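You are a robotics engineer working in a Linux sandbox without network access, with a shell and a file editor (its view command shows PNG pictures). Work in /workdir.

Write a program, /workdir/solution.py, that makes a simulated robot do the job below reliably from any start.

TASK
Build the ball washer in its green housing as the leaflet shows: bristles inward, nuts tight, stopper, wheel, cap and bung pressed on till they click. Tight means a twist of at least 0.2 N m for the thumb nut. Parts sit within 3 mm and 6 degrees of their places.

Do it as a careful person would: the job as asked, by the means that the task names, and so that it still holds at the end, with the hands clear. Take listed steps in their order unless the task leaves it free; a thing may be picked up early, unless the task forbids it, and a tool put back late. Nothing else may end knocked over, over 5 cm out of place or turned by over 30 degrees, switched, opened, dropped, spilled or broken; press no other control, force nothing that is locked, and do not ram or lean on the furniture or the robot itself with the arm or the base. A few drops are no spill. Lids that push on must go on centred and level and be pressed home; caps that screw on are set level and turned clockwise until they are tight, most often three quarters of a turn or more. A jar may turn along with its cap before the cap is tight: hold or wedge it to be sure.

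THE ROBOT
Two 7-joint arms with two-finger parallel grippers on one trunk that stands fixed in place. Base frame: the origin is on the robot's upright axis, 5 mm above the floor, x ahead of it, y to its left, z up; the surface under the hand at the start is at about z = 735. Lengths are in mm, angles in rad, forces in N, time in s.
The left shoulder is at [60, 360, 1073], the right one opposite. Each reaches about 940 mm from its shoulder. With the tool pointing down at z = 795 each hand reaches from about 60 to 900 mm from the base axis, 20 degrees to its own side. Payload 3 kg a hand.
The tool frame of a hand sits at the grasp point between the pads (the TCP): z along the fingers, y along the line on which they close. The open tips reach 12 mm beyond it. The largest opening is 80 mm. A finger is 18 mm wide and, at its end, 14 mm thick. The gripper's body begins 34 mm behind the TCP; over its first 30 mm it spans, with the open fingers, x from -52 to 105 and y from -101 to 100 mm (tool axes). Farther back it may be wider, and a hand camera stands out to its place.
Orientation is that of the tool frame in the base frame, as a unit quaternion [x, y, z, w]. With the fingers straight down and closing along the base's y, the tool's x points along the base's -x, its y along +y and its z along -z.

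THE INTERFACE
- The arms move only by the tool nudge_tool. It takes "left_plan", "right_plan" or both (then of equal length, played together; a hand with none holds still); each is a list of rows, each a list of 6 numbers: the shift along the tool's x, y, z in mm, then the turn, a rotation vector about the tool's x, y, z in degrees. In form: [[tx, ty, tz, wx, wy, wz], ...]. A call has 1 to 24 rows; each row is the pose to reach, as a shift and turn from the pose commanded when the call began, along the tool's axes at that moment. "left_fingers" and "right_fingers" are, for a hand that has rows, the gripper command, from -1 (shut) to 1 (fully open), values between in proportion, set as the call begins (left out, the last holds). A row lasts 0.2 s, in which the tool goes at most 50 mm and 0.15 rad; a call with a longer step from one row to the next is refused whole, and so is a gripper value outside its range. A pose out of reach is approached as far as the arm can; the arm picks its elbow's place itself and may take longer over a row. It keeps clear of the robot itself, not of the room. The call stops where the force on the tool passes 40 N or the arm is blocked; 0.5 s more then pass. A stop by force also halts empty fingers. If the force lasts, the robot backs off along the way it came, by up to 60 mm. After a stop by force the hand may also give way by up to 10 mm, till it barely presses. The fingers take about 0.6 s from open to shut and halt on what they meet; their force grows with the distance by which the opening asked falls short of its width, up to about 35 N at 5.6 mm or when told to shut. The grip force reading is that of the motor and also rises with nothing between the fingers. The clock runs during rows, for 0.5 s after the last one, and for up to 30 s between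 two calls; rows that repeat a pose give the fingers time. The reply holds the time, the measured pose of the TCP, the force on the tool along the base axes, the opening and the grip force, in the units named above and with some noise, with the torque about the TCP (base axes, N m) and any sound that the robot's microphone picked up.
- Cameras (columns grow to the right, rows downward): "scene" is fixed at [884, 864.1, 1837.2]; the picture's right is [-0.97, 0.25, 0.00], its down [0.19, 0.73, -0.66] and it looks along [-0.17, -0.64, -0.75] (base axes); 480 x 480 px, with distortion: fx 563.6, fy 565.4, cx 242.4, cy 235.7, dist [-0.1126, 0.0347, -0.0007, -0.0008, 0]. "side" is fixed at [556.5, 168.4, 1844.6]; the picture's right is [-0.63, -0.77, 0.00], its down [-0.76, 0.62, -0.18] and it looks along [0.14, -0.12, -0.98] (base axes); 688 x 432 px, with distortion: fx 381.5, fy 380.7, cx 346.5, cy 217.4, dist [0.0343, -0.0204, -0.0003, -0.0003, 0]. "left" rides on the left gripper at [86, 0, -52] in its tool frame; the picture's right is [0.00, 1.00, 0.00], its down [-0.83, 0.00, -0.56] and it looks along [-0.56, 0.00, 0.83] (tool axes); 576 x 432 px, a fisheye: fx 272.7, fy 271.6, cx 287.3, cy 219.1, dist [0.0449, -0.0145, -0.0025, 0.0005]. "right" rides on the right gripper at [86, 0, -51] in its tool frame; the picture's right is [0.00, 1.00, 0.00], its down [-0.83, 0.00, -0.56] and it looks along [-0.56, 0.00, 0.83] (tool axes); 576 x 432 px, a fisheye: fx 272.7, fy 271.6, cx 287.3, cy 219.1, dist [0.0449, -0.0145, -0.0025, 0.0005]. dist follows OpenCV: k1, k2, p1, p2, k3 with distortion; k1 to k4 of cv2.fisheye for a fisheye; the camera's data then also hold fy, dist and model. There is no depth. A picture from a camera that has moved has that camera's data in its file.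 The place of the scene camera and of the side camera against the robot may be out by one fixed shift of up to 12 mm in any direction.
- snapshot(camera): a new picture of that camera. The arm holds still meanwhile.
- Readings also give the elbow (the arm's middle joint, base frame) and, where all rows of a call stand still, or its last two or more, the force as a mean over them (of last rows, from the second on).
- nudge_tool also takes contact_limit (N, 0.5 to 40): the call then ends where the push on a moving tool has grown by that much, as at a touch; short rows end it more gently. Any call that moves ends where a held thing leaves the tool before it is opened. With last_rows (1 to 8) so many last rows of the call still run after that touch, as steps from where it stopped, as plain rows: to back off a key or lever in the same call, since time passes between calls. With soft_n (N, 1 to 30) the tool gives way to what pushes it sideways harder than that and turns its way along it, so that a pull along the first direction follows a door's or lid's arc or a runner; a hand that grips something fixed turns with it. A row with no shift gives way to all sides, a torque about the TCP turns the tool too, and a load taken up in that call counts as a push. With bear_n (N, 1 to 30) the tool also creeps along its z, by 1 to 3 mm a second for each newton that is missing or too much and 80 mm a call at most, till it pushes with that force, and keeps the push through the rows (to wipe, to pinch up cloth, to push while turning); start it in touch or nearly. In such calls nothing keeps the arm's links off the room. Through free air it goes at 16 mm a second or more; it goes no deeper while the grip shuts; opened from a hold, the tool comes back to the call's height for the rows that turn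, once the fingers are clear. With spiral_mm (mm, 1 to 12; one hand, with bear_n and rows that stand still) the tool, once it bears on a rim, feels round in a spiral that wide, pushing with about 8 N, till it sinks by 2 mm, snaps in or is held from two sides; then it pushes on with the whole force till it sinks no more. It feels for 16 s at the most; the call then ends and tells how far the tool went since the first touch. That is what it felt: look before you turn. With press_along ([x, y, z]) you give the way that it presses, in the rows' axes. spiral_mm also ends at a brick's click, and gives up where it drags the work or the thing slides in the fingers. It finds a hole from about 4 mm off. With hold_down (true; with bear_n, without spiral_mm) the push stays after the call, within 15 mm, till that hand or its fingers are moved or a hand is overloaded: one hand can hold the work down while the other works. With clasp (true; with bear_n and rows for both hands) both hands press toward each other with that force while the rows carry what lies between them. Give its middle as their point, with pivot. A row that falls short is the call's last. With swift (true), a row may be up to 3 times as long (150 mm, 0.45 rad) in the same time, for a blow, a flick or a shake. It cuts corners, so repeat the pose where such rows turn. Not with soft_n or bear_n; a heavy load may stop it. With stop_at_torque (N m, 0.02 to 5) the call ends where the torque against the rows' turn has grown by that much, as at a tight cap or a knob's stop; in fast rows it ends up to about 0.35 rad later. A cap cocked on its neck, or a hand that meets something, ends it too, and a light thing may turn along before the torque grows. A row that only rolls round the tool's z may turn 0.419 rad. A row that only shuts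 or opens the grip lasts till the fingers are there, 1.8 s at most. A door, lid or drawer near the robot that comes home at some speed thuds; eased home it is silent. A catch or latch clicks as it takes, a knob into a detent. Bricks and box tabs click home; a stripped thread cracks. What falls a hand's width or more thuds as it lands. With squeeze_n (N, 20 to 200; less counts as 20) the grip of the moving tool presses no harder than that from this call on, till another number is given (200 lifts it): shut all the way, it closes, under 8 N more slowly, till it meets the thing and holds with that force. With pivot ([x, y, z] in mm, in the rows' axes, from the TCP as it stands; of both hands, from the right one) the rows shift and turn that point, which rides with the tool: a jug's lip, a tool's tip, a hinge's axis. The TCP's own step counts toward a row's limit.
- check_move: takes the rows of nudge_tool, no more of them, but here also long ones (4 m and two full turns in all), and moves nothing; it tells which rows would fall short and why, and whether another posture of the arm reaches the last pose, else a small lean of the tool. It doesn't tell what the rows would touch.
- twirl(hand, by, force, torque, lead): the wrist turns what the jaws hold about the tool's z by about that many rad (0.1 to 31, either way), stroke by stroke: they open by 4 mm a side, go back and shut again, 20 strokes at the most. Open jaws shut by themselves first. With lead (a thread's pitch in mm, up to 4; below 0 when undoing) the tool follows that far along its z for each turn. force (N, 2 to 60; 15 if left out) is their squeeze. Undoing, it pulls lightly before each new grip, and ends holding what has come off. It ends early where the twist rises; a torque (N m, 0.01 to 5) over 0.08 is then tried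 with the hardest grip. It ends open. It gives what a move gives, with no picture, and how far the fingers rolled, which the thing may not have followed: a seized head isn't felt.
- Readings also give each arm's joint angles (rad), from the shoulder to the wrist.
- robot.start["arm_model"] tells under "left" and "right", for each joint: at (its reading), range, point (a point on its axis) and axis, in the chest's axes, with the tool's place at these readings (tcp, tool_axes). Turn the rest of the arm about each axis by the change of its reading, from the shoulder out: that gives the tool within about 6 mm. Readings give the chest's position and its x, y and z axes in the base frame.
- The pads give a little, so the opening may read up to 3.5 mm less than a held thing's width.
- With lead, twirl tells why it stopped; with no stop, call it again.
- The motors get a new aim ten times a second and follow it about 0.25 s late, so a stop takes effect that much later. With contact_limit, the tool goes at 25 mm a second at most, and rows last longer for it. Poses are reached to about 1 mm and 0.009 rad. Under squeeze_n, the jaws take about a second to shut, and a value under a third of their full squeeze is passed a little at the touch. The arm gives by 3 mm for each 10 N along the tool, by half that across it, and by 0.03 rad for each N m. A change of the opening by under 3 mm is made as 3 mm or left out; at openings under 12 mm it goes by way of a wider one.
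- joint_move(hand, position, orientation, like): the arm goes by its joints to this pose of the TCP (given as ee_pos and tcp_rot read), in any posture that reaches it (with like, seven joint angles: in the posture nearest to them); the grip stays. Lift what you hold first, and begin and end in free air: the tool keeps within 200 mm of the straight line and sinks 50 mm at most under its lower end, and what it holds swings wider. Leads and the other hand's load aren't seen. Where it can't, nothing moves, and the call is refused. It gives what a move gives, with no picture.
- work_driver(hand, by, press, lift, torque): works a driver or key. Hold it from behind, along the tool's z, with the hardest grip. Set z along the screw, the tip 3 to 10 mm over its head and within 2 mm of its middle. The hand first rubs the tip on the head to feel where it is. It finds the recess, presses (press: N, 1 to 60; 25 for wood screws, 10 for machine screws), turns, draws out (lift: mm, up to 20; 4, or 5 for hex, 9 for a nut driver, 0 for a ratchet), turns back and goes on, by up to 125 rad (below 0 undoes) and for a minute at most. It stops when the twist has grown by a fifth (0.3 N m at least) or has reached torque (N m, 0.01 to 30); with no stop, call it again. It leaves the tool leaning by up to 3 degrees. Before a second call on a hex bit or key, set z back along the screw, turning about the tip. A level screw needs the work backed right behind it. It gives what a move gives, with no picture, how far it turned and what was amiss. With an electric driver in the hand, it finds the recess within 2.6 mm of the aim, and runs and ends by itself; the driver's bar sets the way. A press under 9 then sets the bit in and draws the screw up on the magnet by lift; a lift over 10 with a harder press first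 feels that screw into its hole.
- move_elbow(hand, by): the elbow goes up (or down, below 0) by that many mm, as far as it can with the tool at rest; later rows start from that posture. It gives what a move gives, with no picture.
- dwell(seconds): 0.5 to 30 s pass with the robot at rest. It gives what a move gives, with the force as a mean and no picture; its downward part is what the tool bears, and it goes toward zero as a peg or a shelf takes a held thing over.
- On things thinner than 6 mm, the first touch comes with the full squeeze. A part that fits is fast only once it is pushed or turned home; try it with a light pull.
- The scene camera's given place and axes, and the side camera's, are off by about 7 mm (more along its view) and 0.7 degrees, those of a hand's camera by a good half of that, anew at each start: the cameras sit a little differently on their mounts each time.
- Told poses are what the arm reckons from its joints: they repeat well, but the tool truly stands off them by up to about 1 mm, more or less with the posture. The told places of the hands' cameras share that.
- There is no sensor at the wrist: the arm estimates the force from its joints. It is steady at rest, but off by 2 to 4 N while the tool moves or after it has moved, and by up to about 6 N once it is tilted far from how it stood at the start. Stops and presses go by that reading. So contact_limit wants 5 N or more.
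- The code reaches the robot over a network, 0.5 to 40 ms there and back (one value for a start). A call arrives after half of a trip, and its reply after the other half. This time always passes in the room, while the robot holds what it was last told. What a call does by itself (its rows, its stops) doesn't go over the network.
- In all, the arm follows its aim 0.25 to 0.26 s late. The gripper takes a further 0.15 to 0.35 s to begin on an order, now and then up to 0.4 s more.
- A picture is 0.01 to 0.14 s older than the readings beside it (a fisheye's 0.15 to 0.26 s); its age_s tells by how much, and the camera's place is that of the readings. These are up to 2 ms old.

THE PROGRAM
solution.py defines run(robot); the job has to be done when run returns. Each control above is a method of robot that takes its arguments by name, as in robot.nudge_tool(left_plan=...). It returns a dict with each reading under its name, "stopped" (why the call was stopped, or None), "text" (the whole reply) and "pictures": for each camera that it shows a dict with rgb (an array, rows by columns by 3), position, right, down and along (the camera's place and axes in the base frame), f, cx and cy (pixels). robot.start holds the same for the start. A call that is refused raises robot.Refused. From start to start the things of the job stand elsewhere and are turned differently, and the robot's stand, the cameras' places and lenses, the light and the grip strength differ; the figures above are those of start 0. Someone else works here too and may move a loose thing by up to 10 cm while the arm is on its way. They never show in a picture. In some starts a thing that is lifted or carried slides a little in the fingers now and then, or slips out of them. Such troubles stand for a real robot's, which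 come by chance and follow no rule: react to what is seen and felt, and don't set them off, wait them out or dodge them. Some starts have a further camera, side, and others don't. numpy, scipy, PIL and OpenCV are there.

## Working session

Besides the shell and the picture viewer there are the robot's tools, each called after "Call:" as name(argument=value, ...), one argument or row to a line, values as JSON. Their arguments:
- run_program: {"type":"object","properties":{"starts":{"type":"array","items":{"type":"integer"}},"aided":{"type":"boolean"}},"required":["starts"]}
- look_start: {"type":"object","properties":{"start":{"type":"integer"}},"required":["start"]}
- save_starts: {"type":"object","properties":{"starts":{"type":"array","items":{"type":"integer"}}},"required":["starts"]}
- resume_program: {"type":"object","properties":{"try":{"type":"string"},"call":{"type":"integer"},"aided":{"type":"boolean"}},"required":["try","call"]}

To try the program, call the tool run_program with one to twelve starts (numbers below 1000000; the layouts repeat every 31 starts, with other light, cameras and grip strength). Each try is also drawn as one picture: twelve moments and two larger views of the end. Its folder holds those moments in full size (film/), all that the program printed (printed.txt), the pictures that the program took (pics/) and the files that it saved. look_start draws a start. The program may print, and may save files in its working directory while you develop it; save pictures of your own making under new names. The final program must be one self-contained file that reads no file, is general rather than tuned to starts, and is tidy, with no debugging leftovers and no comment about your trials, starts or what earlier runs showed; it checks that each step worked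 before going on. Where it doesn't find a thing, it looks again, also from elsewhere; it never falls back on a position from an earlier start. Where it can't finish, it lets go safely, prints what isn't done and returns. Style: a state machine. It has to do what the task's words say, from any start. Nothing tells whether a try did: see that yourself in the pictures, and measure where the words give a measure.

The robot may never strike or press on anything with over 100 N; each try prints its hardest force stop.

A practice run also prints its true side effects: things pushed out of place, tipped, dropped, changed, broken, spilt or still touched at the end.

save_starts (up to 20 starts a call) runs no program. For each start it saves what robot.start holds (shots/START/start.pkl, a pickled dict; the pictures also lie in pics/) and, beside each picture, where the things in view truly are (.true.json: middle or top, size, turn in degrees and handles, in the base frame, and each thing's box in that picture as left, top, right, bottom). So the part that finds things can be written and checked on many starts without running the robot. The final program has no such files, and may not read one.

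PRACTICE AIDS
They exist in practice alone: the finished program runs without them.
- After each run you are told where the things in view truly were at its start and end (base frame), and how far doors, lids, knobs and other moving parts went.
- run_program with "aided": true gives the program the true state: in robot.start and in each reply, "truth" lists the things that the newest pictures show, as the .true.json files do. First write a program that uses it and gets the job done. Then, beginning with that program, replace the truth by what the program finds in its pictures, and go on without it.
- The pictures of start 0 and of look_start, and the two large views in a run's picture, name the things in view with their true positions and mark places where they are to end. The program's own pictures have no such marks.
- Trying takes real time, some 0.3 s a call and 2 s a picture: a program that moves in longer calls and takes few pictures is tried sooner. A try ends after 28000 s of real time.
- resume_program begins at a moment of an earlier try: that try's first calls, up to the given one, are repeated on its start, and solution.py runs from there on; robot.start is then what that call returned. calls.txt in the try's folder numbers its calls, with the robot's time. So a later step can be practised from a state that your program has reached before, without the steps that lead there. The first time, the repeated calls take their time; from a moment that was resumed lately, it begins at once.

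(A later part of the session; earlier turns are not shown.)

```bash
cd /workdir && cat src/30_vision.py src/40_arm.py
```

```text
# ----------------------------------------------------------------------------------------------
# Vision: shapes are fitted to the edges in the pictures of the hand cameras
# ----------------------------------------------------------------------------------------------

USUAL_WOOD = (4.8, 0.3, 0.41)


def camera_pose(picture):
    left, _, right = np.linalg.svd(np.array([picture[k] for k in ("right", "down", "along")]).T)
    return pose(picture["position"], left @ right)


def sample(image, pixels):
    """The image's values at pixels of any array shape."""
    flat = np.asarray(pixels, np.float32).reshape(-1, 2)
    count = len(flat)
    flat = np.vstack([flat, np.zeros((1024 - count % 1024, 2), np.float32)]).reshape(-1, 1024, 2)
    values = cv2.remap(image, flat, None, cv2.INTER_LINEAR)
    values = values.reshape(-1, *image.shape[2:])[:count]
    return values.reshape(*np.shape(pixels)[:-1], *image.shape[2:])


class View:
    """A picture, with the poses of its camera and of the tool that carries it."""

    def __init__(self, picture, tool, mount, width):
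        self.tool, self.mount, self.width = tool, mount, width
        self.focal = np.array([picture["f"], picture.get("fy", picture["f"])])
        self.centre = np.array([picture["cx"], picture["cy"]])
        self.lens = np.append(picture.get("dist", []), np.zeros(5))
        self.fisheye = picture.get("model") == "fisheye"
        self.rgb = cv2.GaussianBlur(np.asarray(picture["rgb"], np.float32), (0, 0), 0.7)
        self.size = np.array(self.rgb.shape[1::-1])
        level = cv2.GaussianBlur(self.rgb.mean(axis=2), (0, 0), 5)[..., None] + 35
        dx, dy = (cv2.Scharr(self.rgb, -1, *order) / (32 * level) for order in ((1, 0), (0, 1)))
        self.slopes = np.dstack([(a * b).sum(axis=2) for a, b in ((dx, dx), (dx, dy), (dy, dy))])
        self.disregarded = np.zeros(self.rgb.shape[:2], np.float32)

    @cached_property
    def hues(self):
        red, green, blue = np.moveaxis(np.log(self.rgb + 8), -1, 0)
        hues = np.dstack([(red + green + blue) / 3, red - green, green - blue])
        wood = cv2.inRange(hues, (3.8, 0.1, 0.24), (9.0, 0.55, 0.8)) > 0
        return hues - (np.median(hues[wood], axis=0) if wood.mean() > 0.03 else np.float32(USUAL_WOOD))

    @cached_property
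    def speckle(self):
        """How much the picture changes in all directions at once, from 0 to 1."""
        xx, xy, yy = np.moveaxis(cv2.GaussianBlur(self.slopes, (0, 0), 1.5), -1, 0)
        weaker = np.sqrt(np.maximum((xx + yy) / 2 - np.hypot((xx - yy) / 2, xy), 0))
        return weaker / (weaker + 0.05)

    def mask(self, colour):
        masks = [cv2.inRange(self.hues, np.float32(low), np.float32(high)) for low, high in colour]
        return cv2.blur(np.float32(np.max(masks, axis=0) / 255), (3, 3))

    @property
    def camera(self):
        return self.tool @ self.mount

    def pixels(self, local):
        """Where points of the camera's own frame lie in the picture."""
        k = self.lens
        x, y, z = np.moveaxis(local, -1, 0)
        if self.fisheye:
            out = np.hypot(x, y) + 1e-9
            angle = np.arctan2(out, z)
            scale = angle * np.polyval([*k[3::-1], 1], angle ** 2) / out
            x, y = x * scale, y * scale
        else:
            depth = np.maximum(z, 0.6 * np.hypot(x, y) + 1e-6)
            x, y = x / depth, y / depth
            square = x * x + y * y
            scale = np.polyval([k[4], k[1], k[0], 1], square) + 2 * (k[2] * y + k[3] * x)
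            x, y = x * scale + k[3] * square, y * scale + k[2] * square
        return np.stack([x, y], axis=-1) * self.focal + self.centre

    def project(self, points):
        return self.pixels(apply(inverse(self.camera), points))

    def shows(self, points, others=()):
        """Which points are in the picture, and behind neither the hand nor one of the others."""
        pixels = self.project(points)
        seen = ((pixels > 5) & (pixels < self.size - 6)).all(axis=1)
        if self.fisheye:
            seen &= norm((pixels - self.centre) / self.focal, axis=1) < IMAGE_CIRCLE
        for shape, frame in [*others, *hand_bodies(self.tool, self.width)]:
            back = inverse(frame)
            seen[seen] = ~shape.hides(apply(back, points[seen]), (back @ self.camera)[:3, 3], 0.4)
        return seen

    def outline(self, shape, frame, others=()):
        """The visible edge points of a shape: in its frame, as pixels, and their normals there."""
        eye = (inverse(frame) @ self.camera)[:3, 3]
        points, tangents = shape.outline(eye)
        seen = ~shape.hides(points, eye)
        if shape is not FINGER_MARKS:
            seen &= self.shows(apply(frame, points), others)
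        pixels = self.project(apply(frame, points))
        along = self.project(apply(frame, points + tangents * 0.1)) - pixels
        length = norm(along, axis=1, keepdims=True)
        seen &= length[:, 0] > 0.035 * self.focal[0] / norm(points - eye, axis=1)
        seen &= sample(self.disregarded, pixels) < 0.5
        return points[seen], pixels[seen], (along[seen, ::-1] * (1, -1) / length[seen])

    def disregard(self, shape, frame, others):
        """Keeps the edges of a known body from being taken for those of another."""
        _, pixels, normals = self.outline(shape, frame, others)
        along = normals[:, ::-1] * (2.5, -2.5)
        dashes = np.stack([pixels - along, pixels + along], axis=1)
        cv2.polylines(self.disregarded, list(np.int32(dashes * 16)), False, 1, 3, shift=4)

    def contrast(self, pixels, normals):
        """How much the picture looks like an edge with that normal, from 0 to 1."""
        xx, xy, yy = np.moveaxis(sample(self.slopes, pixels), -1, 0)
        u, v = np.moveaxis(normals, -1, 0)
        across = xx * u * u + 2 * xy * u * v + yy * v * v
        strength = np.sqrt(np.maximum(across - 3 * (xx + yy - across), 0))
        return strength / (strength + 0.08)

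    def bristle_contrast(self, shape, frame, others):
        """How much more speckled the picture is on a shape's bristles than on the rest of it."""
        seen = (~shape.hides(shape.skin, (inverse(frame) @ self.camera)[:3, 3])
                & self.shows(apply(frame, shape.skin), others))
        speckle = sample(self.speckle, self.project(apply(frame, shape.skin[seen])))
        return shape.bristly.any() * ((speckle - 0.4) * (shape.bristly[seen] - 0.5)).sum() / (seen.sum() + 10)

    def edges_near(self, pixels, normals, reach):
        """The likeliest edge along each normal: its offset and its weight."""
        steps = np.arange(-reach - 1, reach + 1.1, 0.5)
        profile = self.contrast(pixels[:, None] + normals[:, None] * steps[:, None], normals[:, None])
        profile = cv2.GaussianBlur(profile / (1 - profile), (5, 1), 1.0)
        before, here, after = profile[:, :-2], profile[:, 1:-1], profile[:, 2:]
        quality = np.where((here >= before) & (here > after) & (here > 0.2), here / (1 + here), 0)
        best = np.argmax(quality * np.exp(-0.5 * (steps[1:-1] / (0.7 * reach)) ** 2), axis=1)
        before, here, after, quality = (values[np.arange(len(best)), best]
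                                        for values in (before, here, after, quality))
        fraction = np.clip((after - before) / (4 * here - 2 * (before + after) + 1e-9), -0.5, 0.5)
        return steps[best + 1] + 0.5 * fraction, quality


class Match:
    """Edge points of a shape, paired with the edges found near them in one view."""

    def __init__(self, view, shape, frame, others, reach):
        self.view = view
        self.points, pixels, self.normals = view.outline(shape, frame, others)
        self.offsets = self.weights = np.zeros(0)
        if len(pixels):
            self.offsets, self.weights = view.edges_near(pixels, self.normals, reach)
        self.found = pixels + self.normals * self.offsets[:, None]

    def errors(self, frame_in_camera):
        pixels = self.view.pixels(apply(frame_in_camera, self.points))
        return ((pixels - self.found) * self.normals).sum(axis=1)

    def agreeing(self):
        return (self.weights > 0.22) & (np.abs(self.offsets) < 1.1)


def robust_step(errors, weights, state, spread, tolerance):
    """One Gauss-Newton step that discounts errors over the tolerance (pixels) and keeps each
    number of the state within about its spread of zero."""
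    now = errors(state)
    slopes = np.array([(errors(state + step) - now) / 1e-3 for step in np.eye(len(state)) * 1e-3]).T
    prior = np.diag(1 / np.square(spread))
    change = np.zeros(len(state))
    for scale in (2, 1.5, 1, 1, 1):
        trust = weights / (1 + ((now + slopes @ change) / (scale * tolerance)) ** 2) ** 2
        weighted = slopes.T * trust
        change = -np.linalg.solve(weighted @ slopes + prior, weighted @ now + prior @ state)
    return state + change


def refine(sights, spread, reaches):
    """The state at which the shapes lie on their edges, and the matches that it rests on.

    sights(state) lists view, shape, its frame, and the bodies that may hide it."""
    state = np.zeros(len(spread))
    for reach in reaches:
        matches = [Match(*sight, reach) for sight in sights(state)]

        def errors(trial):
            return np.concatenate([match.errors(inverse(view.camera) @ frame)
                                   for match, (view, _, frame, _) in zip(matches, sights(trial))])

        weights = np.concatenate([match.weights for match in matches])
        state = robust_step(errors, weights, state, spread, max(0.7, reach / 3))
    return state


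def borne_out(views, shape, frame, others):
    """For each visible edge point of a shape, whether the picture shows an edge there."""
    return np.concatenate([Match(view, shape, frame, others, 2).agreeing() for view in views])


def support(views, shape, frame, others=()):
    agreeing = borne_out(views, shape, frame, others)
    return agreeing.sum() / (len(agreeing) + 10)


def fit(views, shape, frame, spread, reaches=(4, 3, 2, 2), others=(), about=None):
    """The frame that fits best; it may shift along and turn about the axes of `about`.

    It holds for the arm of the first view; the other arm may stand a little off that one."""
    about = frame if about is None else about
    within = inverse(about) @ frame
    foreign = [view.mount is not views[0].mount for view in views]

    def sights(state):
        placed = about @ pose(state[:3], turn(state[3:6])) @ within
        return [(view, shape, shifted(placed, state[6:]) if off else placed, others) for view, off in zip(views, foreign)]

    return sights(refine(sights, np.maximum([*spread, *[1.5] * 3 * any(foreign)], 1e-3), reaches))[0][2]


def fit_free(views, kind, frame, others, reaches=(4, 3, 2, 2)):
    """The frame of a part that may lie at any slant."""
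    return fit(views, kind.shape, frame, (3, 3, 3, 8, 8, 0 if kind.round else 8), reaches, others,
               about=frame @ pose(kind.shape.middle))


def lattice(reach, step, heights=(0,)):
    line = np.arange(-np.ceil(reach / step), np.ceil(reach / step) + 1) * step
    return np.stack(np.meshgrid(line, line, heights), axis=-1).reshape(-1, 3)


def edge_scores(view, shape, frame, shifts, others=()):
    """How well a shape lies on edges after each of many small shifts."""
    points, _, normals = view.outline(shape, frame, others)
    if len(points) < 12:
        return np.zeros(len(shifts))
    some = slice(None, None, len(points) // 80 + 1)
    pixels = view.project(apply(frame, points[some]) + shifts[:, None])
    return view.contrast(pixels, normals[some]).mean(axis=1) * len(points) / (len(points) + 10)


def best_shift(views, shape, frames, shifts, others=()):
    """The best of the frames after the best of the shifts, and its score."""
    scores = np.mean([[edge_scores(view, shape, frame, shifts, others) for frame in frames]
                      for view in views], axis=0)
    which, shift = np.unravel_index(np.argmax(scores), scores.shape)
    return shifted(frames[which], shifts[shift]), scores.max()


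def colour_guesses(views, kind, middle, reach, count):
    """The places about a middle at which the views show most of a kind's colour."""
    size = norm(kind.inside[:, :2], axis=1).max()
    places = middle + lattice(reach, 4 if size < 90 else 8)
    yaws = kind.yaws if size > 20 else (0,)
    total, weight = np.zeros((len(yaws), len(places))), np.full(len(places), 0.2)
    for view in views:
        mask, tops = view.mask(kind.colour), places + kind.inside.mean(axis=0)
        shown = view.shows(tops)
        nearness = np.minimum(1, (300 / norm(tops[shown] - view.camera[:3, 3], axis=1)) ** 3)
        weight[shown] += nearness
        for row, yaw in zip(total, yaws):
            for points, worth in ((kind.inside, 1.0), (kind.outside, -0.8)):
                pixels = view.project(places[shown, None] + apply(upright(0, yaw), points))
                row[shown] += worth * nearness * sample(mask, pixels).mean(axis=1)
    scores, guesses = total.max(axis=0) / weight, []
    while len(guesses) < count and scores.max() > 0.2:
        best = np.argmax(scores)
        guesses.append((upright(places[best], yaws[np.argmax(total[:, best])]), scores[best]))
        scores[norm(places - places[best], axis=1) < 14 + size / 2] = 0
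    return guesses


def nearest_views(views, point, count=3):
    showing = [view for view in views if view.shows(point[None])[0]]
    return sorted(showing, key=lambda view: norm(view.camera[:3, 3] - point))[:count]


def pin_down(views, kind, guess, others=(), reach=8.0, turns=(0,)):
    """The frame of a thing that stands or lies near a guess, and its support."""
    frames = [guess @ upright(0, angle) for angle in turns]
    frame, _ = best_shift(views, kind.shape, frames, lattice(reach, 1.3), others)
    frame = fit(views, kind.shape, frame, (3, 3, 0.1, 0, 0, 0 if kind.round else 3), others=others,
                about=pose(apply(frame, kind.shape.middle)))
    return frame, support(views, kind.shape, frame, others)


def find(views, kind, middle, reach, others=(), count=1):
    """The frames of the things of a kind that stand within a reach of a middle, the surest first."""
    turns = (0,) if kind.round else (-6, -4, -2, 0, 2, 4, 6) if kind is COVER else kind.yaws
    found = []
    for guess, colour in colour_guesses(views, kind, middle, reach, count + 5):
        near = nearest_views(views, apply(guess, kind.inside.mean(axis=0)))
        frame, share = pin_down(near, kind, guess, others, turns=turns)
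        found.append((share + 0.5 * colour, share, frame))
    found.sort(key=lambda entry: -entry[0])
    frames = []
    for score, share, frame in found:
        if share > 0.4 and score > 0.7 and all(norm((frame - other)[:3, 3]) > 20 for other in frames):
            frames.append(frame)
    return frames[:count]


def tint(view, kind, frame):  #dev
    return float(sample(view.mask(kind.colour), view.project(apply(frame, kind.inside))).mean())  #dev


def seen_at(views, kind, frame, others):
    """Whether a part that its mate guides is at a frame, and not higher or askew."""
    found, _ = best_shift(views, kind.shape, [frame], lattice(0.5, 0.5, np.arange(-3, 16)), others)
    found = fit(views, kind.shape, found, (0.15, 0.15, 3, 1, 1, 0 if kind.round else 1), others=others)
    note("verify", (found - frame)[:3, 3], tilt_of(found), support(views, kind.shape, found, others))  #dev
    return (support(views, kind.shape, found, others) > 0.42 and tilt_of(found) < 3
            and norm((found - frame)[:3, 3]) < 2.8)


def seen_hold(view, kind, hold):
    """The hold as the hand's own camera sees it; the part may have slid between the pads."""
    shape, tool = kind.shape, view.tool
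    expected, closing = tool @ inverse(hold.tool), tool[:3, 1]
    slides = np.outer(np.arange(-4, 14, 0.4), unit(closing * closing[2] - UP))
    steady, slid = (fit([view], shape, start, (0.15, 0.3, 0.3, 0.3, 0.2, 0.5), (6, 4, 3, 2, 2), about=tool)
                    for start in (expected, best_shift([view], shape, [expected], slides)[0]))
    has_slid = support([view], shape, slid) > max(support([view], shape, steady), 0.3) + 0.1
    seen_hold.last = support([view], shape, steady), support([view], shape, slid)  #dev
    return replace(hold, tool=inverse(slid if has_slid else steady) @ tool)


def finger_sights(views):
    return [(view, FINGER_MARKS, view.tool @ frame, ())
            for view in views for frame in finger_frames(view.width)]


def calibrate(views, guess):
    """The camera's true mount and the housing's frame, from views of it and of the own fingers."""
    shifts = lattice(13, 1.0, np.arange(-13, 13.1))
    scores = sum(edge_scores(view, shape, frame, -shifts @ view.tool[:3, :3].T)
                 for view, shape, frame, _ in finger_sights(views[:3]))
    mount = shifted(views[0].mount, shifts[np.argmax(scores)])

    def sights(state):
        for view in views:
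            view.mount = moved(mount, state[6:], np.zeros(3))
        frame = moved(rough, state[:6], rough[:3, 3])
        return [(view, HOUSING, frame, ()) for view in views] + finger_sights(views)

    rough = guess
    sights(np.zeros(12))
    rough, _ = best_shift(views, RIM, [guess], lattice(40, 2.5, np.arange(-40, 41, 4)))
    rough, _ = best_shift(views, HOUSING, [upright(rough[:3, 3], yaw) for yaw in BODY.yaws],
                          lattice(1.5, 1.5))
    housing = sights(refine(sights, (9, 9, 9, 0.01, 0.01, 3, 2, 2, 2, 0.8, 0.8, 0.8),
                            (7, 6, 5, 4, 3, 2, 2)))[0][2]
    return views[0].mount, housing


# ----------------------------------------------------------------------------------------------
# The arms
# ----------------------------------------------------------------------------------------------

SHOULDER = np.array([60.0, -360.0, 1073.0])     # the right one
UPPER_ARM, FOREARM, FOREARM_CRANK = 326.6, 392.8, 12.1
WRIST_OFFSET, HAND_LENGTH = 88.0, 207.0
WRIST_SKIN = np.array([(along, aside, -58 if along < 20 else -35) for along in range(-160, 41, 12)
                       for aside in range(-96, 97, 12)], float)
EASY_JOINTS = [0.0, -0.1, 0.0, 2.25, 0.0, 1.0, 0.0]
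LEAST_SPAN, MOST_STRETCH = 240.0, 715.0     # from the shoulder to the wrist
MOST_ROWS = 24


class Trouble(Exception):
    """A step has not worked."""


class Blocked(Trouble):
    """Something is in the way of the hand."""


class Arm:
    def __init__(self, robot, name):
        self.robot, self.name = robot, name
        self.sense = 1 if name == "right" else -1
        self.shoulder = SHOULDER * (1, self.sense, 1)
        self.load = 0.0             # the width of what it carries
        self.clicked = False
        self.read(robot.start)
        camera = camera_pose(robot.snapshot(camera=name)["pictures"][name])
        tool = pose(self.tool[:3, 3], camera[:3, :3] @ CAMERA_AXES.T)
        self.mount = self.told_mount = inverse(tool) @ camera
        self.rest = pose((400, -500 * self.sense, 1040), attitude(180, 0))

    def read(self, reply):
        own = {key.partition("_")[2]: value for key, value in reply.items()
               if key.startswith(self.name + "_")}
        self.tool = pose(own["ee_pos"], Rotation.from_quat(own["tcp_rot"]).as_matrix())
        self.width = own["width"]
        self.force = np.array(own["contact_force"])
        self.elbow = np.array(own["elbow"])
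        self.wound_up = abs(np.degrees(own["joint angles"][0])) > 100
        self.fell_short = "out of reach" in reply["text"]
        self.stopped = bool(reply["stopped"]) or self.fell_short
        self.clicked |= any(sound in str(reply.get("heard")) for sound in ("snap", "click"))
        self.news = [line[:90] for line in reply["text"].split("\n") if not line.startswith(("left", "right", "chest", "clock"))]  #dev

    def look(self):
        picture = self.robot.snapshot(camera=self.name)["pictures"][self.name]
        return View(picture, camera_pose(picture) @ inverse(self.told_mount), self.mount, self.width)

    def bearing(self, point):
        return heading(point - self.shoulder)

    def distance(self, point):
        return norm((point - self.shoulder)[:2])

    @property
    def down(self):
        return (-self.tool[2, :3]).tolist()

    def posture(self, tools):
        """Wrist, forearm and wrist hinge for a stack of tool poses, with the elbow up."""
        along = tools[:, :3, 2]
        forearm = flange = tools[:, :3, 3] - HAND_LENGTH * along - self.shoulder
        aside = unit(np.cross(UP, flange))
        for _ in range(4):
            hinge = np.cross(unit(forearm), along)
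            hinge = hinge * np.sign(dot(hinge, aside))[:, None] + 0.15 * aside
            wrist = flange - WRIST_OFFSET * unit(np.cross(along, hinge))
            stretch = norm(wrist, axis=1, keepdims=True)
            dip = np.radians(FOREARM_CRANK) + np.arccos(np.minimum(
                1, (FOREARM ** 2 + stretch ** 2 - UPPER_ARM ** 2) / (2 * FOREARM * stretch)))
            forearm = np.cos(dip) * unit(wrist) + np.sin(dip) * unit(np.cross(aside, wrist))
        return wrist + self.shoulder, forearm, unit(hinge)

    def strain(self, tools):
        """How awkward each of a stack of tool poses is; infinite where it is out of reach."""
        wrist, forearm, hinge = self.posture(tools)
        across, closing, along = np.moveaxis(tools[:, :3, :3], -1, 0)
        out = np.cross(along, hinge)
        stretch = norm(wrist - self.shoulder, axis=1)
        skew = np.degrees(np.abs(dot(along, unit(np.cross(UP, wrist - self.shoulder)))))
        roll = np.degrees(np.arctan2(dot(closing, out), -dot(across, out)))
        roll = np.abs(wrap(self.sense * roll + 45)) + 0.5 * skew
        bend = np.degrees(np.arctan2(dot(forearm, out), dot(forearm, along)))
        strain = (0.002 * roll + 0.03 * skew + 0.06 * np.maximum(0, stretch - 695)
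                  + 0.05 * np.maximum(0, roll - 135) + 0.04 * np.maximum(0, 10 - bend))
        return np.where((stretch > LEAST_SPAN) & (stretch < MOST_STRETCH) & (roll < 165) & (bend > -24)
                        & (skew < 25) & (along[:, 2] < -0.6), strain, np.inf)

    def within_reach(self, tool):
        """The pose, moved toward or away from the shoulder as far as the arm needs."""
        wrist = self.posture(tool[None])[0][0] - self.shoulder
        span = np.clip(norm(wrist[:2]), LEAST_SPAN, np.sqrt(MOST_STRETCH ** 2 - wrist[2] ** 2))
        return shifted(tool, polar(span - norm(wrist[:2]), heading(wrist)))

    def skin(self, tool):
        """Points on the hand, without its fingers, and under the wrist and forearm."""
        wrist, forearm, hinge = self.posture(tool[None])
        return np.vstack([apply(tool, HAND_SKIN),
                          wrist + WRIST_SKIN @ np.vstack([forearm, hinge, UP])])

    def lean_and_facing(self, tool):
        """The lean as a rotation vector, and the facing within the wrist's range."""
        lean = swing(-UP, tool[:3, 2])
        middle = self.bearing(tool[:3, 3]) - 135 * self.sense
        return np.append(lean, middle + wrap(heading(turn(-lean) @ tool[:3, 0]) - middle))

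    def way(self, start, end, stride=42.0):
        """The poses, one a row, from one pose to another."""
        first, last = self.lean_and_facing(start), self.lean_and_facing(end)
        shift, change = end[:3, 3] - start[:3, 3], last - first
        count = int(max(norm(shift) / stride, norm(change) / 7.5)) + 1
        poses = []
        for share in np.arange(1, count + 1) / count:
            *lean, facing = first + change * share
            poses.append(pose(start[:3, 3] + shift * share, turn(lean) @ attitude(facing, 0)))
        return poses

    def follow(self, poses, opening=None, start=None, **options):
        """Runs through the poses, one a row; tells whether it came to the end."""
        if opening is not None:
            options[self.name + "_fingers"] = float(np.clip(opening / 40 - 1, -1, 1))
        start = self.tool if start is None else start
        for first in range(0, len(poses), MOST_ROWS):
            steps = [inverse(start) @ target for target in poses[first:first + MOST_ROWS]]
            rows = [np.append(step[:3, 3], turn_vector(step)).tolist() for step in steps]
            self.read(self.robot.nudge_tool(**{self.name + "_plan": rows}, **options))
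            if self.width < self.load - 4:
                raise Trouble("it slipped out of the fingers")
            if self.stopped:
                return False
            start = start @ steps[-1]
        return True

    def move(self, *targets, stride=42.0, rest=1, **options):
        poses = [self.tool]
        for target in targets:
            poses += self.way(poses[-1], target, stride)
        return self.follow(poses[1:] + poses[-1:] * rest, **options)

    def settle(self, target, **options):
        """Moves through free air, and makes up for what the arm falls short."""
        for _ in range(3):
            if not self.move(target, rest=2, **options):
                raise Blocked(f"the {self.name} hand met something")
            miss = inverse(target) @ self.tool
            if norm(miss[:3, 3]) < 0.45 and norm(turn_vector(miss)) < 0.3:
                break

    def set_fingers(self, opening):
        """Gives the order again if a stop has halted the fingers."""
        if not any(self.follow([self.tool], opening) for _ in range(4)):
            raise Trouble("the fingers are stuck")

    def grip(self, width):
        self.set_fingers(0)
        if abs(self.width + 1 - width) > 4:
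            raise Trouble(f"the fingers shut to {self.width:.0f} mm, not {width:.0f}")
        self.load = self.width

    def ease_off(self):
        """Takes most of the load off a tool that presses down."""
        self.move(raised(self.tool, max(0, self.force[2] - 2) / 2.3))

    def let_go(self, opening):
        self.load = 0.0
        self.set_fingers(opening)

    def push(self, force, rows=10, **options):
        """Presses straight down with a force."""
        self.follow([self.tool] * rows, bear_n=force, press_along=self.down, **options)

    def lift_elbow(self):
        """Brings the elbow back up where it has swung out to one side."""
        line = unit(self.posture(self.tool[None])[0][0] - self.shoulder)
        out = np.cross(np.cross(line, self.elbow - self.shoulder), line)
        highest = norm(out) * norm(line[:2])
        if out[2] < 0.92 * highest:
            self.read(self.robot.move_elbow(hand=self.name, by=float(highest - out[2])))

    def unwind(self):
        """Goes by the joints to an easy posture, if there is a way."""
        self.move(raised(self.tool, 50))
        with suppress(self.robot.Refused):
            self.read(self.robot.joint_move(
                hand=self.name, position=self.rest[:3, 3].tolist(), like=EASY_JOINTS,
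                orientation=Rotation.from_matrix(self.rest[:3, :3]).as_quat().tolist()))

    def aimed(self, point, distance, facing, lean):
        """The tool's pose with the camera looking at a point."""
        camera = pose(0, attitude(facing, lean)) @ self.mount
        return pose(point - apply(camera, UP * distance), attitude(facing, lean))

    def over(self, point, distance):
        """A pose in reach from which the camera looks down on a point."""
        bearing, far = self.bearing(point), self.distance(point)
        return self.aimed(point - polar(max(0, far - 880), bearing), distance,
                          bearing - 10 * self.sense, np.interp(far, (500, 750), (8, 26)))

    def round(self, point, distance):
        """Three such poses, with the camera on different sides."""
        bearing = self.bearing(point)
        nearer = point - polar(max(0, self.distance(point) - 780), bearing)
        return [self.aimed(nearer, distance, bearing + 180, -8),
                self.aimed(nearer, distance, bearing - 90 * self.sense, 10), self.over(point, distance)]
```

```bash
cd /workdir && cat src/70_machine.py
```

```text
# ----------------------------------------------------------------------------------------------
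# The state machine
# ----------------------------------------------------------------------------------------------

WORK_AREA = np.array([740.0, 0.0, 735.0])
RUN_DOWN, TIGHT = 5.3, 0.22     # turns that leave a nut just loose; the twist of a tight one (N m)
PICK_SLACK, SKEWS = 2.0, (0, 8, -8, 16, -16, 24, -24)
MOST_SETBACKS = 9


class State(Enum):
    SURVEY = auto()
    CHOOSE = auto()
    SEARCH = auto()
    DRAW_FREE = auto()
    APPROACH = auto()
    GRASP = auto()
    ROUTE_ON = auto()
    HAND_OVER = auto()
    CARRY = auto()
    INSERT = auto()
    RELEASE = auto()
    PRESS = auto()
    VERIFY = auto()
    SCREW = auto()
    TIGHTEN = auto()
    RECOVER = auto()
    PUT_DOWN = auto()
    FINISH = auto()
    DONE = auto()


class Assembly:
    """Each state is a method that returns the next state, or raises Trouble."""

    def __init__(self, robot):
        self.robot = robot
        self.arms = [Arm(robot, "right"), Arm(robot, "left")]
        self.arm = self.arms[0]             # the one at work
        self.bench = self.part = self.seat = None
        self.route = []                     # the takes by which the part gets to its seat
        self.hold = None                    # how it lies in the hand, while it is held
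        self.goal = None                    # its frame on the seat
        self.setbacks, self.misses = Counter(), 0

    def run(self):
        state = State.SURVEY
        while state is not State.DONE:
            try:
                state = getattr(self, state.name.lower())()
            except (Trouble, self.robot.Refused) as trouble:
                print(f"{state.name.lower()}{f' ({self.kind.name})' if self.part else ''}: {trouble}")
                note("TROUBLE", state.name, str(trouble), self.arm.news)  #dev
                if isinstance(trouble, Blocked) and self.route:
                    self.part.shunned += (self.route[2 if state is State.HAND_OVER else 0].hold,)
                self.setbacks[self.part] += 1
                state = State.RECOVER if self.setbacks[self.part] < MOST_SETBACKS + 3 else State.FINISH

    @property
    def kind(self):
        return self.part.kind

    @property
    def held_frame(self):
        return self.arm.tool @ inverse(self.hold.tool)

    # ---- getting about

    def clear(self, arm, tools):
        """The least room under the hand and its load at any of the poses."""
        relief = Relief(self.bench.bodies(self.part if arm.load else None), self.bench.table, 12)
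        below = box_skin((-9, 9), (-55, 55), (0, TIP), 12)
        if arm.load:
            below = np.vstack([below, apply(inverse(self.hold.tool), self.kind.shape.skin)])
        return min(relief.room(np.vstack([arm.skin(tool), apply(tool, below)])) for tool in tools)

    def travel(self, arm, target, opening=None):
        """Up, across and down, with the other arm out of the way."""
        for other in self.arms:
            if other is not arm and target is not arm.rest and norm((other.tool - other.rest)[:3, 3]) > 20:
                self.travel(other, other.rest)
        if arm.wound_up and target is not arm.rest and arm.tool[2, 3] > WORK_AREA[2] + 210:
            arm.unwind()
        level = max(arm.tool[2, 3], target[2, 3])
        if self.bench:
            ends = [raised(tool, level - tool[2, 3]) for tool in (arm.tool, target)]
            level += 15 - self.clear(arm, arm.way(*ends, stride=20))
        ends = [arm.within_reach(raised(tool, max(0.0, level - tool[2, 3]))) for tool in (arm.tool, target)]
        if not arm.move(ends[0], *ends, ends[1], stride=30 if arm.load else 42, opening=opening):
            if arm.fell_short:
                arm.unwind()
            raise Blocked(f"the {arm.name} arm was stopped on its way")
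        arm.lift_elbow()
        cramped = 2 - self.clear(arm, [target]) if self.bench else 0
        if cramped > 0:
            arm.move(raised(target, min(cramped, (arm.tool - target)[2, 3])), stride=25)
            arm.settle(target, stride=5, contact_limit=12)
        else:
            arm.settle(target, stride=25)

    def look_from(self, arm, tool):
        if self.bench:
            tool = raised(tool, max(0, 30 - self.clear(arm, [tool]), self.bench.table + 130 - tool[2, 3]))
        self.travel(arm, arm.within_reach(tool), opening=80)
        return arm.look()

    def look_round(self, point, distance):
        """Views of a point from three sides."""
        arm = min(self.arms, key=lambda arm: arm.distance(point) - 80 * (arm is self.arm))
        return [self.look_from(arm, tool) for tool in arm.round(point, distance)]

    # ---- finding things

    def survey(self):
        views = [self.look_from(arm, arm.aimed(WORK_AREA - 200 * arm.sense * LEFTWARD, 380, 180, -5))
                 for arm in self.arms[::-1]]
        guesses = colour_guesses(views, BODY, WORK_AREA, 520, 2)
        if not guesses:
            raise Trouble("no housing in sight")
        housing, _ = guesses[self.setbacks[None] % len(guesses)]
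        views, frames = [], []
        for arm in sorted(self.arms, key=lambda arm: arm.distance(housing[:3, 3]) > 900):
            close = [self.look_from(arm, tool) for tool in arm.round(housing[:3, 3], 270)]
            mount, frame = calibrate(close, housing)
            note("housing", frame[:3, 3], yaw_of(frame), support(close, HOUSING, frame))  #dev
            if support(close, HOUSING, frame) < 0.45:
                raise Trouble("the green thing is not the housing")
            if not frames or arm.distance(frame[:3, 3]) < 900:
                frames.append(frame)
            mean = np.mean(frames, axis=0)
            arm.mount, housing = mount, upright(mean[:3, 3], yaw_of(mean))
            *places, last = places_beside(housing, arm.sense)
            tools = [*(arm.over(place, 285) for place in places), arm.aimed(last, 305, heading(housing[:3, 3]) + 180, 0)]
            views += [close[-1], *(self.look_from(arm, tool) for tool in tools)]
        self.bench = Bench(housing)
        self.bench.take_stock(views)
        note("missing", [p.kind.name for p in self.bench.parts if p.lost])  #dev
        return State.CHOOSE

    def sightings(self):
        """What may be the lost part: first about where it was, then all over the table."""
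        part, bench, tried = self.part, self.bench, []
        places = [part.frame[:3, 3], bench.housing[:3, 3],
                  *(place for arm in self.arms for place in places_beside(bench.housing, arm.sense)[:3])]
        for place in sorted(places, key=lambda place: norm(place - places[0])):
            place = np.append(place[:2], bench.table)
            for lead in Hunt(self.look_round(place, 300), part, place, 220, bench).promising():
                if all(norm(lead - other) > 15 for other in tried):
                    tried.append(lead)
                    self.lead = lead  #dev
                    yield Hunt(self.look_round(lead, 215), part, lead, 30, bench).best(lead)

    def search(self):
        """Looks for a lost part."""
        best = Sighting(None, LIKELY, 0)
        for seen in self.sightings():
            note("hunt", self.kind.name, self.lead, seen.merit, seen.frame[:3, 3], tilt_of(seen.frame))  #dev
            if seen.merit > best.merit:
                best = seen
            if best.merit > SURE:
                break
        if best.frame is None:
            self.setbacks[self.part] += 2
            raise Trouble("it is nowhere to be seen")
        self.part.frame, self.part.lost = best.frame, False
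        self.bench.note_if_seated(self.part)
        return State.CHOOSE

    def choose(self):
        """Takes up the next thing to do in the leaflet."""
        keep(self)  #dev
        bench, self.route = self.bench, []
        lost = [part for part in bench.parts if part.lost]
        if lost:
            self.part = lost[0]
            return State.SEARCH
        if sum(p.seat is not None for p in self.bench.parts) >= LAST: return State.FINISH  #dev
        if not bench.undone():
            return State.FINISH
        kind = bench.undone()[0]
        loose, seats = [part for part in bench.all_of(kind) if part.seat is None], bench.free_seats(kind)
        if not loose:
            self.part = min(bench.all_of(NUT), key=lambda nut: (nut.done, nut.turns >= RUN_DOWN))
            return State.SCREW if self.part.turns < RUN_DOWN else State.TIGHTEN
        picks = {part: self.picks(part, part.holds(spare=False)) for part in loose}
        places = [self.places(loose[0], seat, kind.holds) for seat in seats]
        routes = [{part: direct_route([[pick] for pick in picks[part]], takes) for part in loose} for takes in places]
        order = min(itertools.permutations(loose),
                    key=lambda order: sum(route_cost(row[part]) for row, part in zip(routes, order)))
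        first = np.argmax([self.setbacks[part] for part in order])
        self.part, self.seat, holds = order[first], seats[first], order[first].holds()
        self.route = routes[first][self.part] or best_route(
            self.part, self.arms, self.picks(self.part, holds, SKEWS), self.places(self.part, self.seat, holds))
        note("==", kind.name, self.seat[:2, 3], told(self.route))  #dev
        return State.APPROACH if self.route else State.DRAW_FREE

    def picks(self, part, holds, skews=(0,)):
        return self.bench.site(part, part.frame).takes(self.arms, holds, PICK_SLACK, skews)

    def places(self, part, seat, holds, slack=0.0):
        return self.bench.site(part, self.bench.housing @ seat).takes(self.arms, holds, part.kind.drop + slack)

    def fingertips_on(self, take):
        """Sets shut fingers lightly on the top of the part."""
        if take is None:
            raise Trouble("no hand gets at it")
        self.arm = take.arm
        self.travel(self.arm, raised(take.tool, 15), opening=0)
        self.arm.move(raised(take.tool, -12), stride=2.5, contact_limit=6)

    def draw_free(self):
        """Draws a part that no hand can pick up to where one can, or else toward open ground."""
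        part, bench = self.part, self.bench
        site, ways, take = bench.site(part, part.frame), bench.free_ways(part), None
        useful = (way for way in ways if bench.site(part, shifted(part.frame, way)).is_easy(self.arms))
        for way in itertools.chain(useful, ways):
            if take := site.touch(self.arms, way):
                break
        self.fingertips_on(take)
        note("draw", way)  #dev
        part.frame, part.lost, part.shunned = shifted(part.frame, way), True, ()
        self.arm.move(shifted(self.arm.tool, way), stride=3, bear_n=6, press_along=self.arm.down)
        self.arm.move(raised(self.arm.tool, 40), stride=8)
        raise Trouble("it lay too awkwardly to be picked up")

    # ---- picking up

    def approach(self):
        """Comes down over the part, and looks whether it is still there."""
        pick, part = self.route[0], self.part
        self.arm, part.frame = pick.arm, pick.frame
        room = 12 + self.bench.site(part, part.frame).lack(pick.arm, pick.above(self.kind, 7), 80)[0]
        self.travel(pick.arm, pick.arm.within_reach(pick.above(self.kind, room + 60)), opening=80)
        far = pick.arm.look()
        pick.arm.settle(pick.above(self.kind, room), stride=20)
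        near, others = pick.arm.look(), self.bench.around(part.frame, part)
        pick.frame, _ = pin_down([near, far], self.kind, part.frame, others, 2.5)
        note("seen", (pick.frame - part.frame)[:3, 3], support([near], self.kind.shape, pick.frame, others), tint(near, self.kind, pick.frame))  #dev
        if support([near], self.kind.shape, pick.frame, others) < 0.33:
            part.lost = True
            raise Trouble("it is no longer where it was")
        part.frame = part.taken_at = pick.frame
        return State.GRASP

    def grasp(self):
        arm, pick = self.arm, self.route[0]
        lack, _ = self.bench.site(self.part, pick.frame).lack(arm, pick.tool, pick.opening)
        arm.set_fingers(pick.opening)
        self.part.lost = True
        for aside in (0, 1, -1, 2, -2):
            arm.settle(pick.above(self.kind, 4) @ pose((0, aside, 0)))
            arm.move(raised(pick.tool, min(lack, PICK_SLACK)) @ pose((0, aside, 0)), stride=4, rest=2, contact_limit=8)
            if (arm.tool - pick.tool)[2, 3] < PICK_SLACK + 1:
                break
        else:
            raise Blocked("the fingers don't get round it")
        self.hold = pick.hold.shifted((inverse(pick.tool) @ arm.tool)[:3, 3] * (1, 0, 1))
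        arm.grip(pick.hold.width)
        note("width", arm.width, pick.hold.width, aside, lack)  #dev
        free, up = shifted(arm.tool, self.bench.way_out(self.part)), pick.frame[:3, 2] if tilt_of(pick.frame) < 45 else UP
        arm.move(shifted(free, 3 * up), shifted(free, 25 * up), stride=6)
        self.misses = 0
        return State.ROUTE_ON

    def see_held(self):
        """Looks how the part lies in the hand; gives the view."""
        view = self.arm.look()
        old = self.hold  #dev
        self.hold = seen_hold(view, self.kind, self.hold)
        note("held", (inverse(self.hold.tool) @ old.tool)[:3, 3], turn_vector(inverse(self.hold.tool) @ old.tool), *seen_hold.last)  #dev
        return view

    def route_on(self):
        """Plans the rest of the way anew if the part is not held as was meant."""
        self.see_held()
        if self.hold.differs(self.route[0].hold):
            places = self.places(self.part, self.seat, [self.hold], 1.5)
            if not any(place.arm is self.arm for place in places):
                places = self.places(self.part, self.seat, self.part.holds())
            self.route = best_route(self.part, self.arms, [Take(0, self.arm, self.hold)], places)
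            note("replan", told(self.route))  #dev
            if not self.route:
                raise Trouble("it can't be put in as it lies in the hand")
        return State.CARRY if len(self.route) == 2 else State.HAND_OVER

    def hand_over(self):
        """Passes the part to the other hand, in the air before the housing."""
        start, give, take, *rest = self.route
        self.hold = replace(self.hold, tool=give.hold.tool @ inverse(start.hold.tool) @ self.hold.tool)
        give.frame = pose(self.bench.meeting_point() - give.frame[:3, :3] @ self.kind.shape.middle, give.frame[:3, :3])
        take.frame = give.frame
        self.travel(give.arm, give.frame @ self.hold.tool)
        try:
            take.arm.settle(take.behind(170), opening=80)
            views = []
            for distance in (80, 45):
                take.arm.settle(take.behind(distance), stride=20, contact_limit=12)
                views.append(take.arm.look())
            hands = [body for arm in self.arms for body in hand_bodies(arm.tool, arm.width)]
            seen = checked_frame([*views, give.arm.look()], self.kind, take.frame, give.arm.tool, hands)
            note("meet", (seen - take.frame)[:3, 3], turn_vector(inverse(take.frame) @ seen), checked_frame.last)  #dev
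            if norm(turn_vector(inverse(take.frame) @ seen)) > 12:
                self.hold = replace(self.hold, tool=inverse(seen) @ give.arm.tool)
                self.miss("it keeps turning in the hand")
                return State.ROUTE_ON
            take.frame = seen
            take.arm.settle(take.behind(35), opening=take.hold.opening)
            take.arm.settle(take.tool, stride=4, contact_limit=9)
            take.arm.grip(take.hold.width)
            give.arm.let_go(give.hold.opening)
            self.arm, self.hold, self.route = take.arm, take.hold, [take, *rest]
        finally:
            free, = (arm for arm in self.arms if arm is not self.arm)
            free.let_go(max(free.width, (give if free is give.arm else take).hold.opening))
            free.move(free.tool @ pose(-45 * UP), stride=8)
            parting = free.look()
            free.move(free.tool @ pose(-125 * UP))
        frame = fit([self.arm.look(), parting], self.kind.shape, self.held_frame, (1, 0.4, 1, 0.5, 2, 0.5),
                    others=hand_bodies(self.arm.tool, self.arm.width), about=self.arm.tool)
        note("passed", (inverse(self.arm.tool) @ frame @ self.hold.tool)[:3, 3], turn_vector(inverse(self.arm.tool) @ frame @ self.hold.tool))  #dev
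        self.hold = replace(self.hold, tool=inverse(frame) @ self.arm.tool)
        return State.ROUTE_ON

    def miss(self, complaint):
        self.misses += 1
        if self.misses > 2:
            raise Trouble(complaint)

    # ---- putting in

    def over_goal(self, height):
        return raised(self.goal, height) @ self.hold.tool

    def height(self):
        return (self.held_frame - self.goal)[2, 3]

    def carry(self):
        """Brings the part over its seat, as the same camera sees them both."""
        self.goal = self.route[-1].frame
        shape, base = HOUSING, self.bench.housing
        if self.kind in GUIDED_BY_COVER:
            shape, base = COVER.shape, self.bench.all_of(COVER)[0].frame
        others = [body for body in self.bench.around(self.goal, self.part) if body[0] not in (HOUSING, shape)]
        self.travel(self.arm, self.over_goal(self.kind.entry + 25))
        for height in (8, 3):
            view = self.see_held()
            seen = fit([view], shape, base, (1, 1, 0.3, 0.03, 0.03, 0.2),
                       others=[*others, (self.kind.shape, self.held_frame)])
            note("goal", (seen @ inverse(base) @ self.route[-1].frame - self.goal)[:3, 3], support([view], shape, seen, [*others, (self.kind.shape, self.held_frame)]))  #dev
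            self.goal = seen @ inverse(base) @ self.route[-1].frame
            if self.kind is RING:       # its held side can't give way, so that side gets most of the play
                self.goal = shifted(self.goal, polar(0.6, heading((self.arm.tool - self.goal)[:3, 3])))
            self.arm.settle(self.over_goal(self.kind.entry + height), stride=10)
        return State.INSERT

    def insert(self):
        """Lowers the part as far as the hand has room, and feels for the way in if it bears."""
        arm, kind = self.arm, self.kind
        lack, _ = self.bench.site(self.part, self.goal).lack(arm, self.over_goal(0), self.hold.opening)
        enough = max(lack, kind.proud) + (5 if kind is RING else 2.5)
        arm.clicked = False
        arm.move(self.over_goal(lack or -6), stride=2.5, contact_limit=7)
        note("insert", lack, self.height(), arm.force)  #dev
        if self.height() > enough and kind is not RING:
            arm.push(10, spiral_mm=4 + self.misses)
            note("spiral", self.height(), arm.force)  #dev
        if self.height() > enough:
            arm.look()  #dev
            arm.move(raised(arm.tool, kind.entry + 10 - self.height()), stride=5)
            self.miss("it doesn't go in")
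            return State.CARRY
        if kind.clicks:
            arm.push(30)
            if not arm.clicked:
                note("noclick", self.height(), arm.force)  #dev
                arm.ease_off()
                arm.push(30, spiral_mm=3)
            note("push", self.height(), arm.force, arm.clicked)  #dev
        return State.RELEASE

    def release(self):
        arm, part = self.arm, self.part
        arm.ease_off()
        arm.let_go(self.hold.opening)
        part.frame = raised(self.goal, 0 if arm.clicked else self.kind.proud)
        arm.move(raised(arm.tool, 45), stride=8, rest=2)
        return State.PRESS if self.kind.clicks and not arm.clicked else State.VERIFY

    def press(self):
        """Presses a part home with shut fingers, where the grip could not."""
        for arm in self.arms:
            arm.clicked = False
        self.fingertips_on(self.bench.site(self.part, self.part.frame).touch(self.arms))
        self.arm.move(raised(self.arm.tool, -20), stride=0.8, contact_limit=30)
        clicked = self.arm.clicked
        note("press", self.arm.force, clicked)  #dev
        self.arm.move(raised(self.arm.tool, 45), stride=8, rest=2)
        self.arm.set_fingers(80)
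        if not clicked:
            raise Trouble("it did not click")
        return State.VERIFY

    def sits(self, frame):
        """Whether the part is seen at a frame, from where the hand is or else from all round."""
        others = self.bench.around(frame, self.part)
        return (seen_at([self.arm.look()], self.kind, frame, others)
                or seen_at(self.look_round(apply(frame, self.kind.shape.middle), 200), self.kind, frame, others))

    def verify(self):
        if not self.sits(raised(self.goal, NUT.proud * (self.kind is NUT))):
            raise Trouble("it doesn't sit in its place")
        self.bench.build_in(self.part, self.seat)
        return State.CHOOSE

    # ---- the thumb nuts

    def reach_for_nut(self):
        """Brings open fingers round the nut; gives the first pose of a stroke and its angle."""
        take, angle = best_stroke(self.bench.site(self.part, self.part.frame), self.arms, self.part.holds(spare=False))
        if not angle:
            raise Trouble("no hand has room to turn it")
        note("stroke", told([take]), angle)  #dev
        self.arm, self.hold, self.route = take.arm, take.hold, [take]
        self.travel(self.arm, raised(take.tool, 30), opening=self.hold.opening)
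        self.arm.settle(take.tool, stride=4, contact_limit=10)
        return take.tool, angle

    def stroke(self, first, angle, step=7.5, push=0.0, **options):
        """Turns the nut clockwise and comes back open; tells whether the turn came to its end."""
        def poses(start, end, step):
            angles = np.linspace(start, end, int(abs(end - start) / step - 1e-6) + 2)[1:]
            return [moved(first, np.append((0, 0, 0), -UP * angle), self.part.frame[:3, 3]) for angle in angles]

        arm = self.arm
        if norm((arm.tool - first)[:3, 3]) > 1.2 or norm(turn_vector(inverse(first) @ arm.tool)) > 1:
            note("resettle", (arm.tool - first)[:3, 3])  #dev
            arm.settle(first)
        arm.set_fingers(0)
        forth = [raised(tool, -push) for tool in poses(0, angle, step)]
        ended = arm.follow(forth, start=first, **options)
        note("turn", ended, arm.width, arm.force, truth_of(NUT, arm.tool))  #dev
        last = forth[-1] if ended else arm.tool
        angle = (yaw_of(first) - yaw_of(last) + 90) % 360 - 90
        self.part.turns += angle / 360
        arm.set_fingers(self.hold.opening)
        if not arm.follow(poses(angle, 0, 7.5) + [first], start=last):
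            raise Trouble("the fingers caught beside it")
        return ended

    def screw(self):
        """Runs a nut down but leaves it loose, so that the cover is drawn on level."""
        nut, (first, angle) = self.part, self.reach_for_nut()
        while nut.turns < RUN_DOWN:
            if not self.stroke(first, min(angle, 360 * (RUN_DOWN - nut.turns) + 5), push=1.5 if nut.turns < 1 else 0.2):
                raise Trouble("it doesn't run on its stud")
        self.arm.move(raised(self.arm.tool, 30), stride=8)
        return State.CHOOSE

    def tighten(self):
        """Turns a nut till it stops three strokes in a row, then till the pads slip on it."""
        first, angle = self.reach_for_nut()
        for _ in range(int(np.ceil(500 / angle))):
            self.stroke(first, angle, step=5)
        stops = 0
        for _ in range(25):
            stops = 0 if self.stroke(first, min(angle, 48), step=2, stop_at_torque=TIGHT) else stops + 1
            if stops == 3:
                break
        else:
            raise Trouble("it doesn't get tight")
        for _ in range(3):
            self.stroke(first, min(angle, 48), step=1)
        self.arm.move(raised(self.arm.tool, 45), stride=8, rest=2)
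        if not self.sits(self.part.frame):
            raise Trouble("it isn't down on the cover")
        self.part.done = True
        return State.CHOOSE

    # ---- trouble, and the end

    def recover(self):
        """Lets things come to rest and frees the hand."""
        arm, reply = self.arm, self.robot.dwell(seconds=2)
        for each in self.arms:
            each.read(reply)
        if arm.load and arm.width > 3:
            return State.PUT_DOWN
        if arm.load:
            self.part.frame = self.held_frame
        arm.let_go(min(80, arm.width + 4))
        if self.bench:
            arm.move(arm.within_reach(raised(arm.tool, max(0, 20 - self.clear(arm, [arm.tool])))), stride=8)
        if self.setbacks[self.part] >= MOST_SETBACKS:
            return State.FINISH
        return State.CHOOSE if self.bench else State.SURVEY

    def resting_frames(self):
        """Where the held part could be set down: where it was taken, or else on open ground."""
        yield self.part.taken_at
        hanging = turn(swing(self.hold.tool[:3, 2], -UP))
        for axes, place, yaw in itertools.product((np.eye(3), hanging), self.bench.vacant_places(self.part),
                                                  range(0, 360, 90)):
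            frame = upright(place, yaw) @ pose(0, axes)
            yield raised(frame, place[2] - apply(frame, self.kind.shape.skin)[:, 2].min())

    def put_down(self):
        arm, bench = self.arm, self.bench
        for frame in self.resting_frames():
            for take in bench.site(self.part, frame).takes([arm], [self.hold], 8):
                self.travel(arm, raised(take.tool, 30))
                arm.move(raised(take.tool, -8), stride=2.5, contact_limit=6)
                self.part.frame = self.held_frame
                arm.ease_off()
                arm.let_go(self.hold.opening)
                arm.move(take.above(self.kind, 20), stride=8)
                return State.RECOVER
        raise Trouble("there is no room to put it down")

    def finish(self):
        for arm in sorted(self.arms, key=lambda arm: not arm.load):
            try:
                if arm.load:
                    arm.move(raised(arm.tool, self.bench.table - arm.tool[2, 3]), stride=4, contact_limit=6)
                    arm.let_go(self.hold.opening)
                self.travel(arm, arm.rest)
            except (Trouble, self.robot.Refused) as trouble:
                print(f"finish: {trouble}")
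        undone = self.bench.undone() if self.bench else list(STEPS)
        print("Not done: " + ", ".join(kind.name for kind in undone) if undone else "The ball washer is built.")
        return State.DONE


def run(robot):
    Assembly(robot).run()
```

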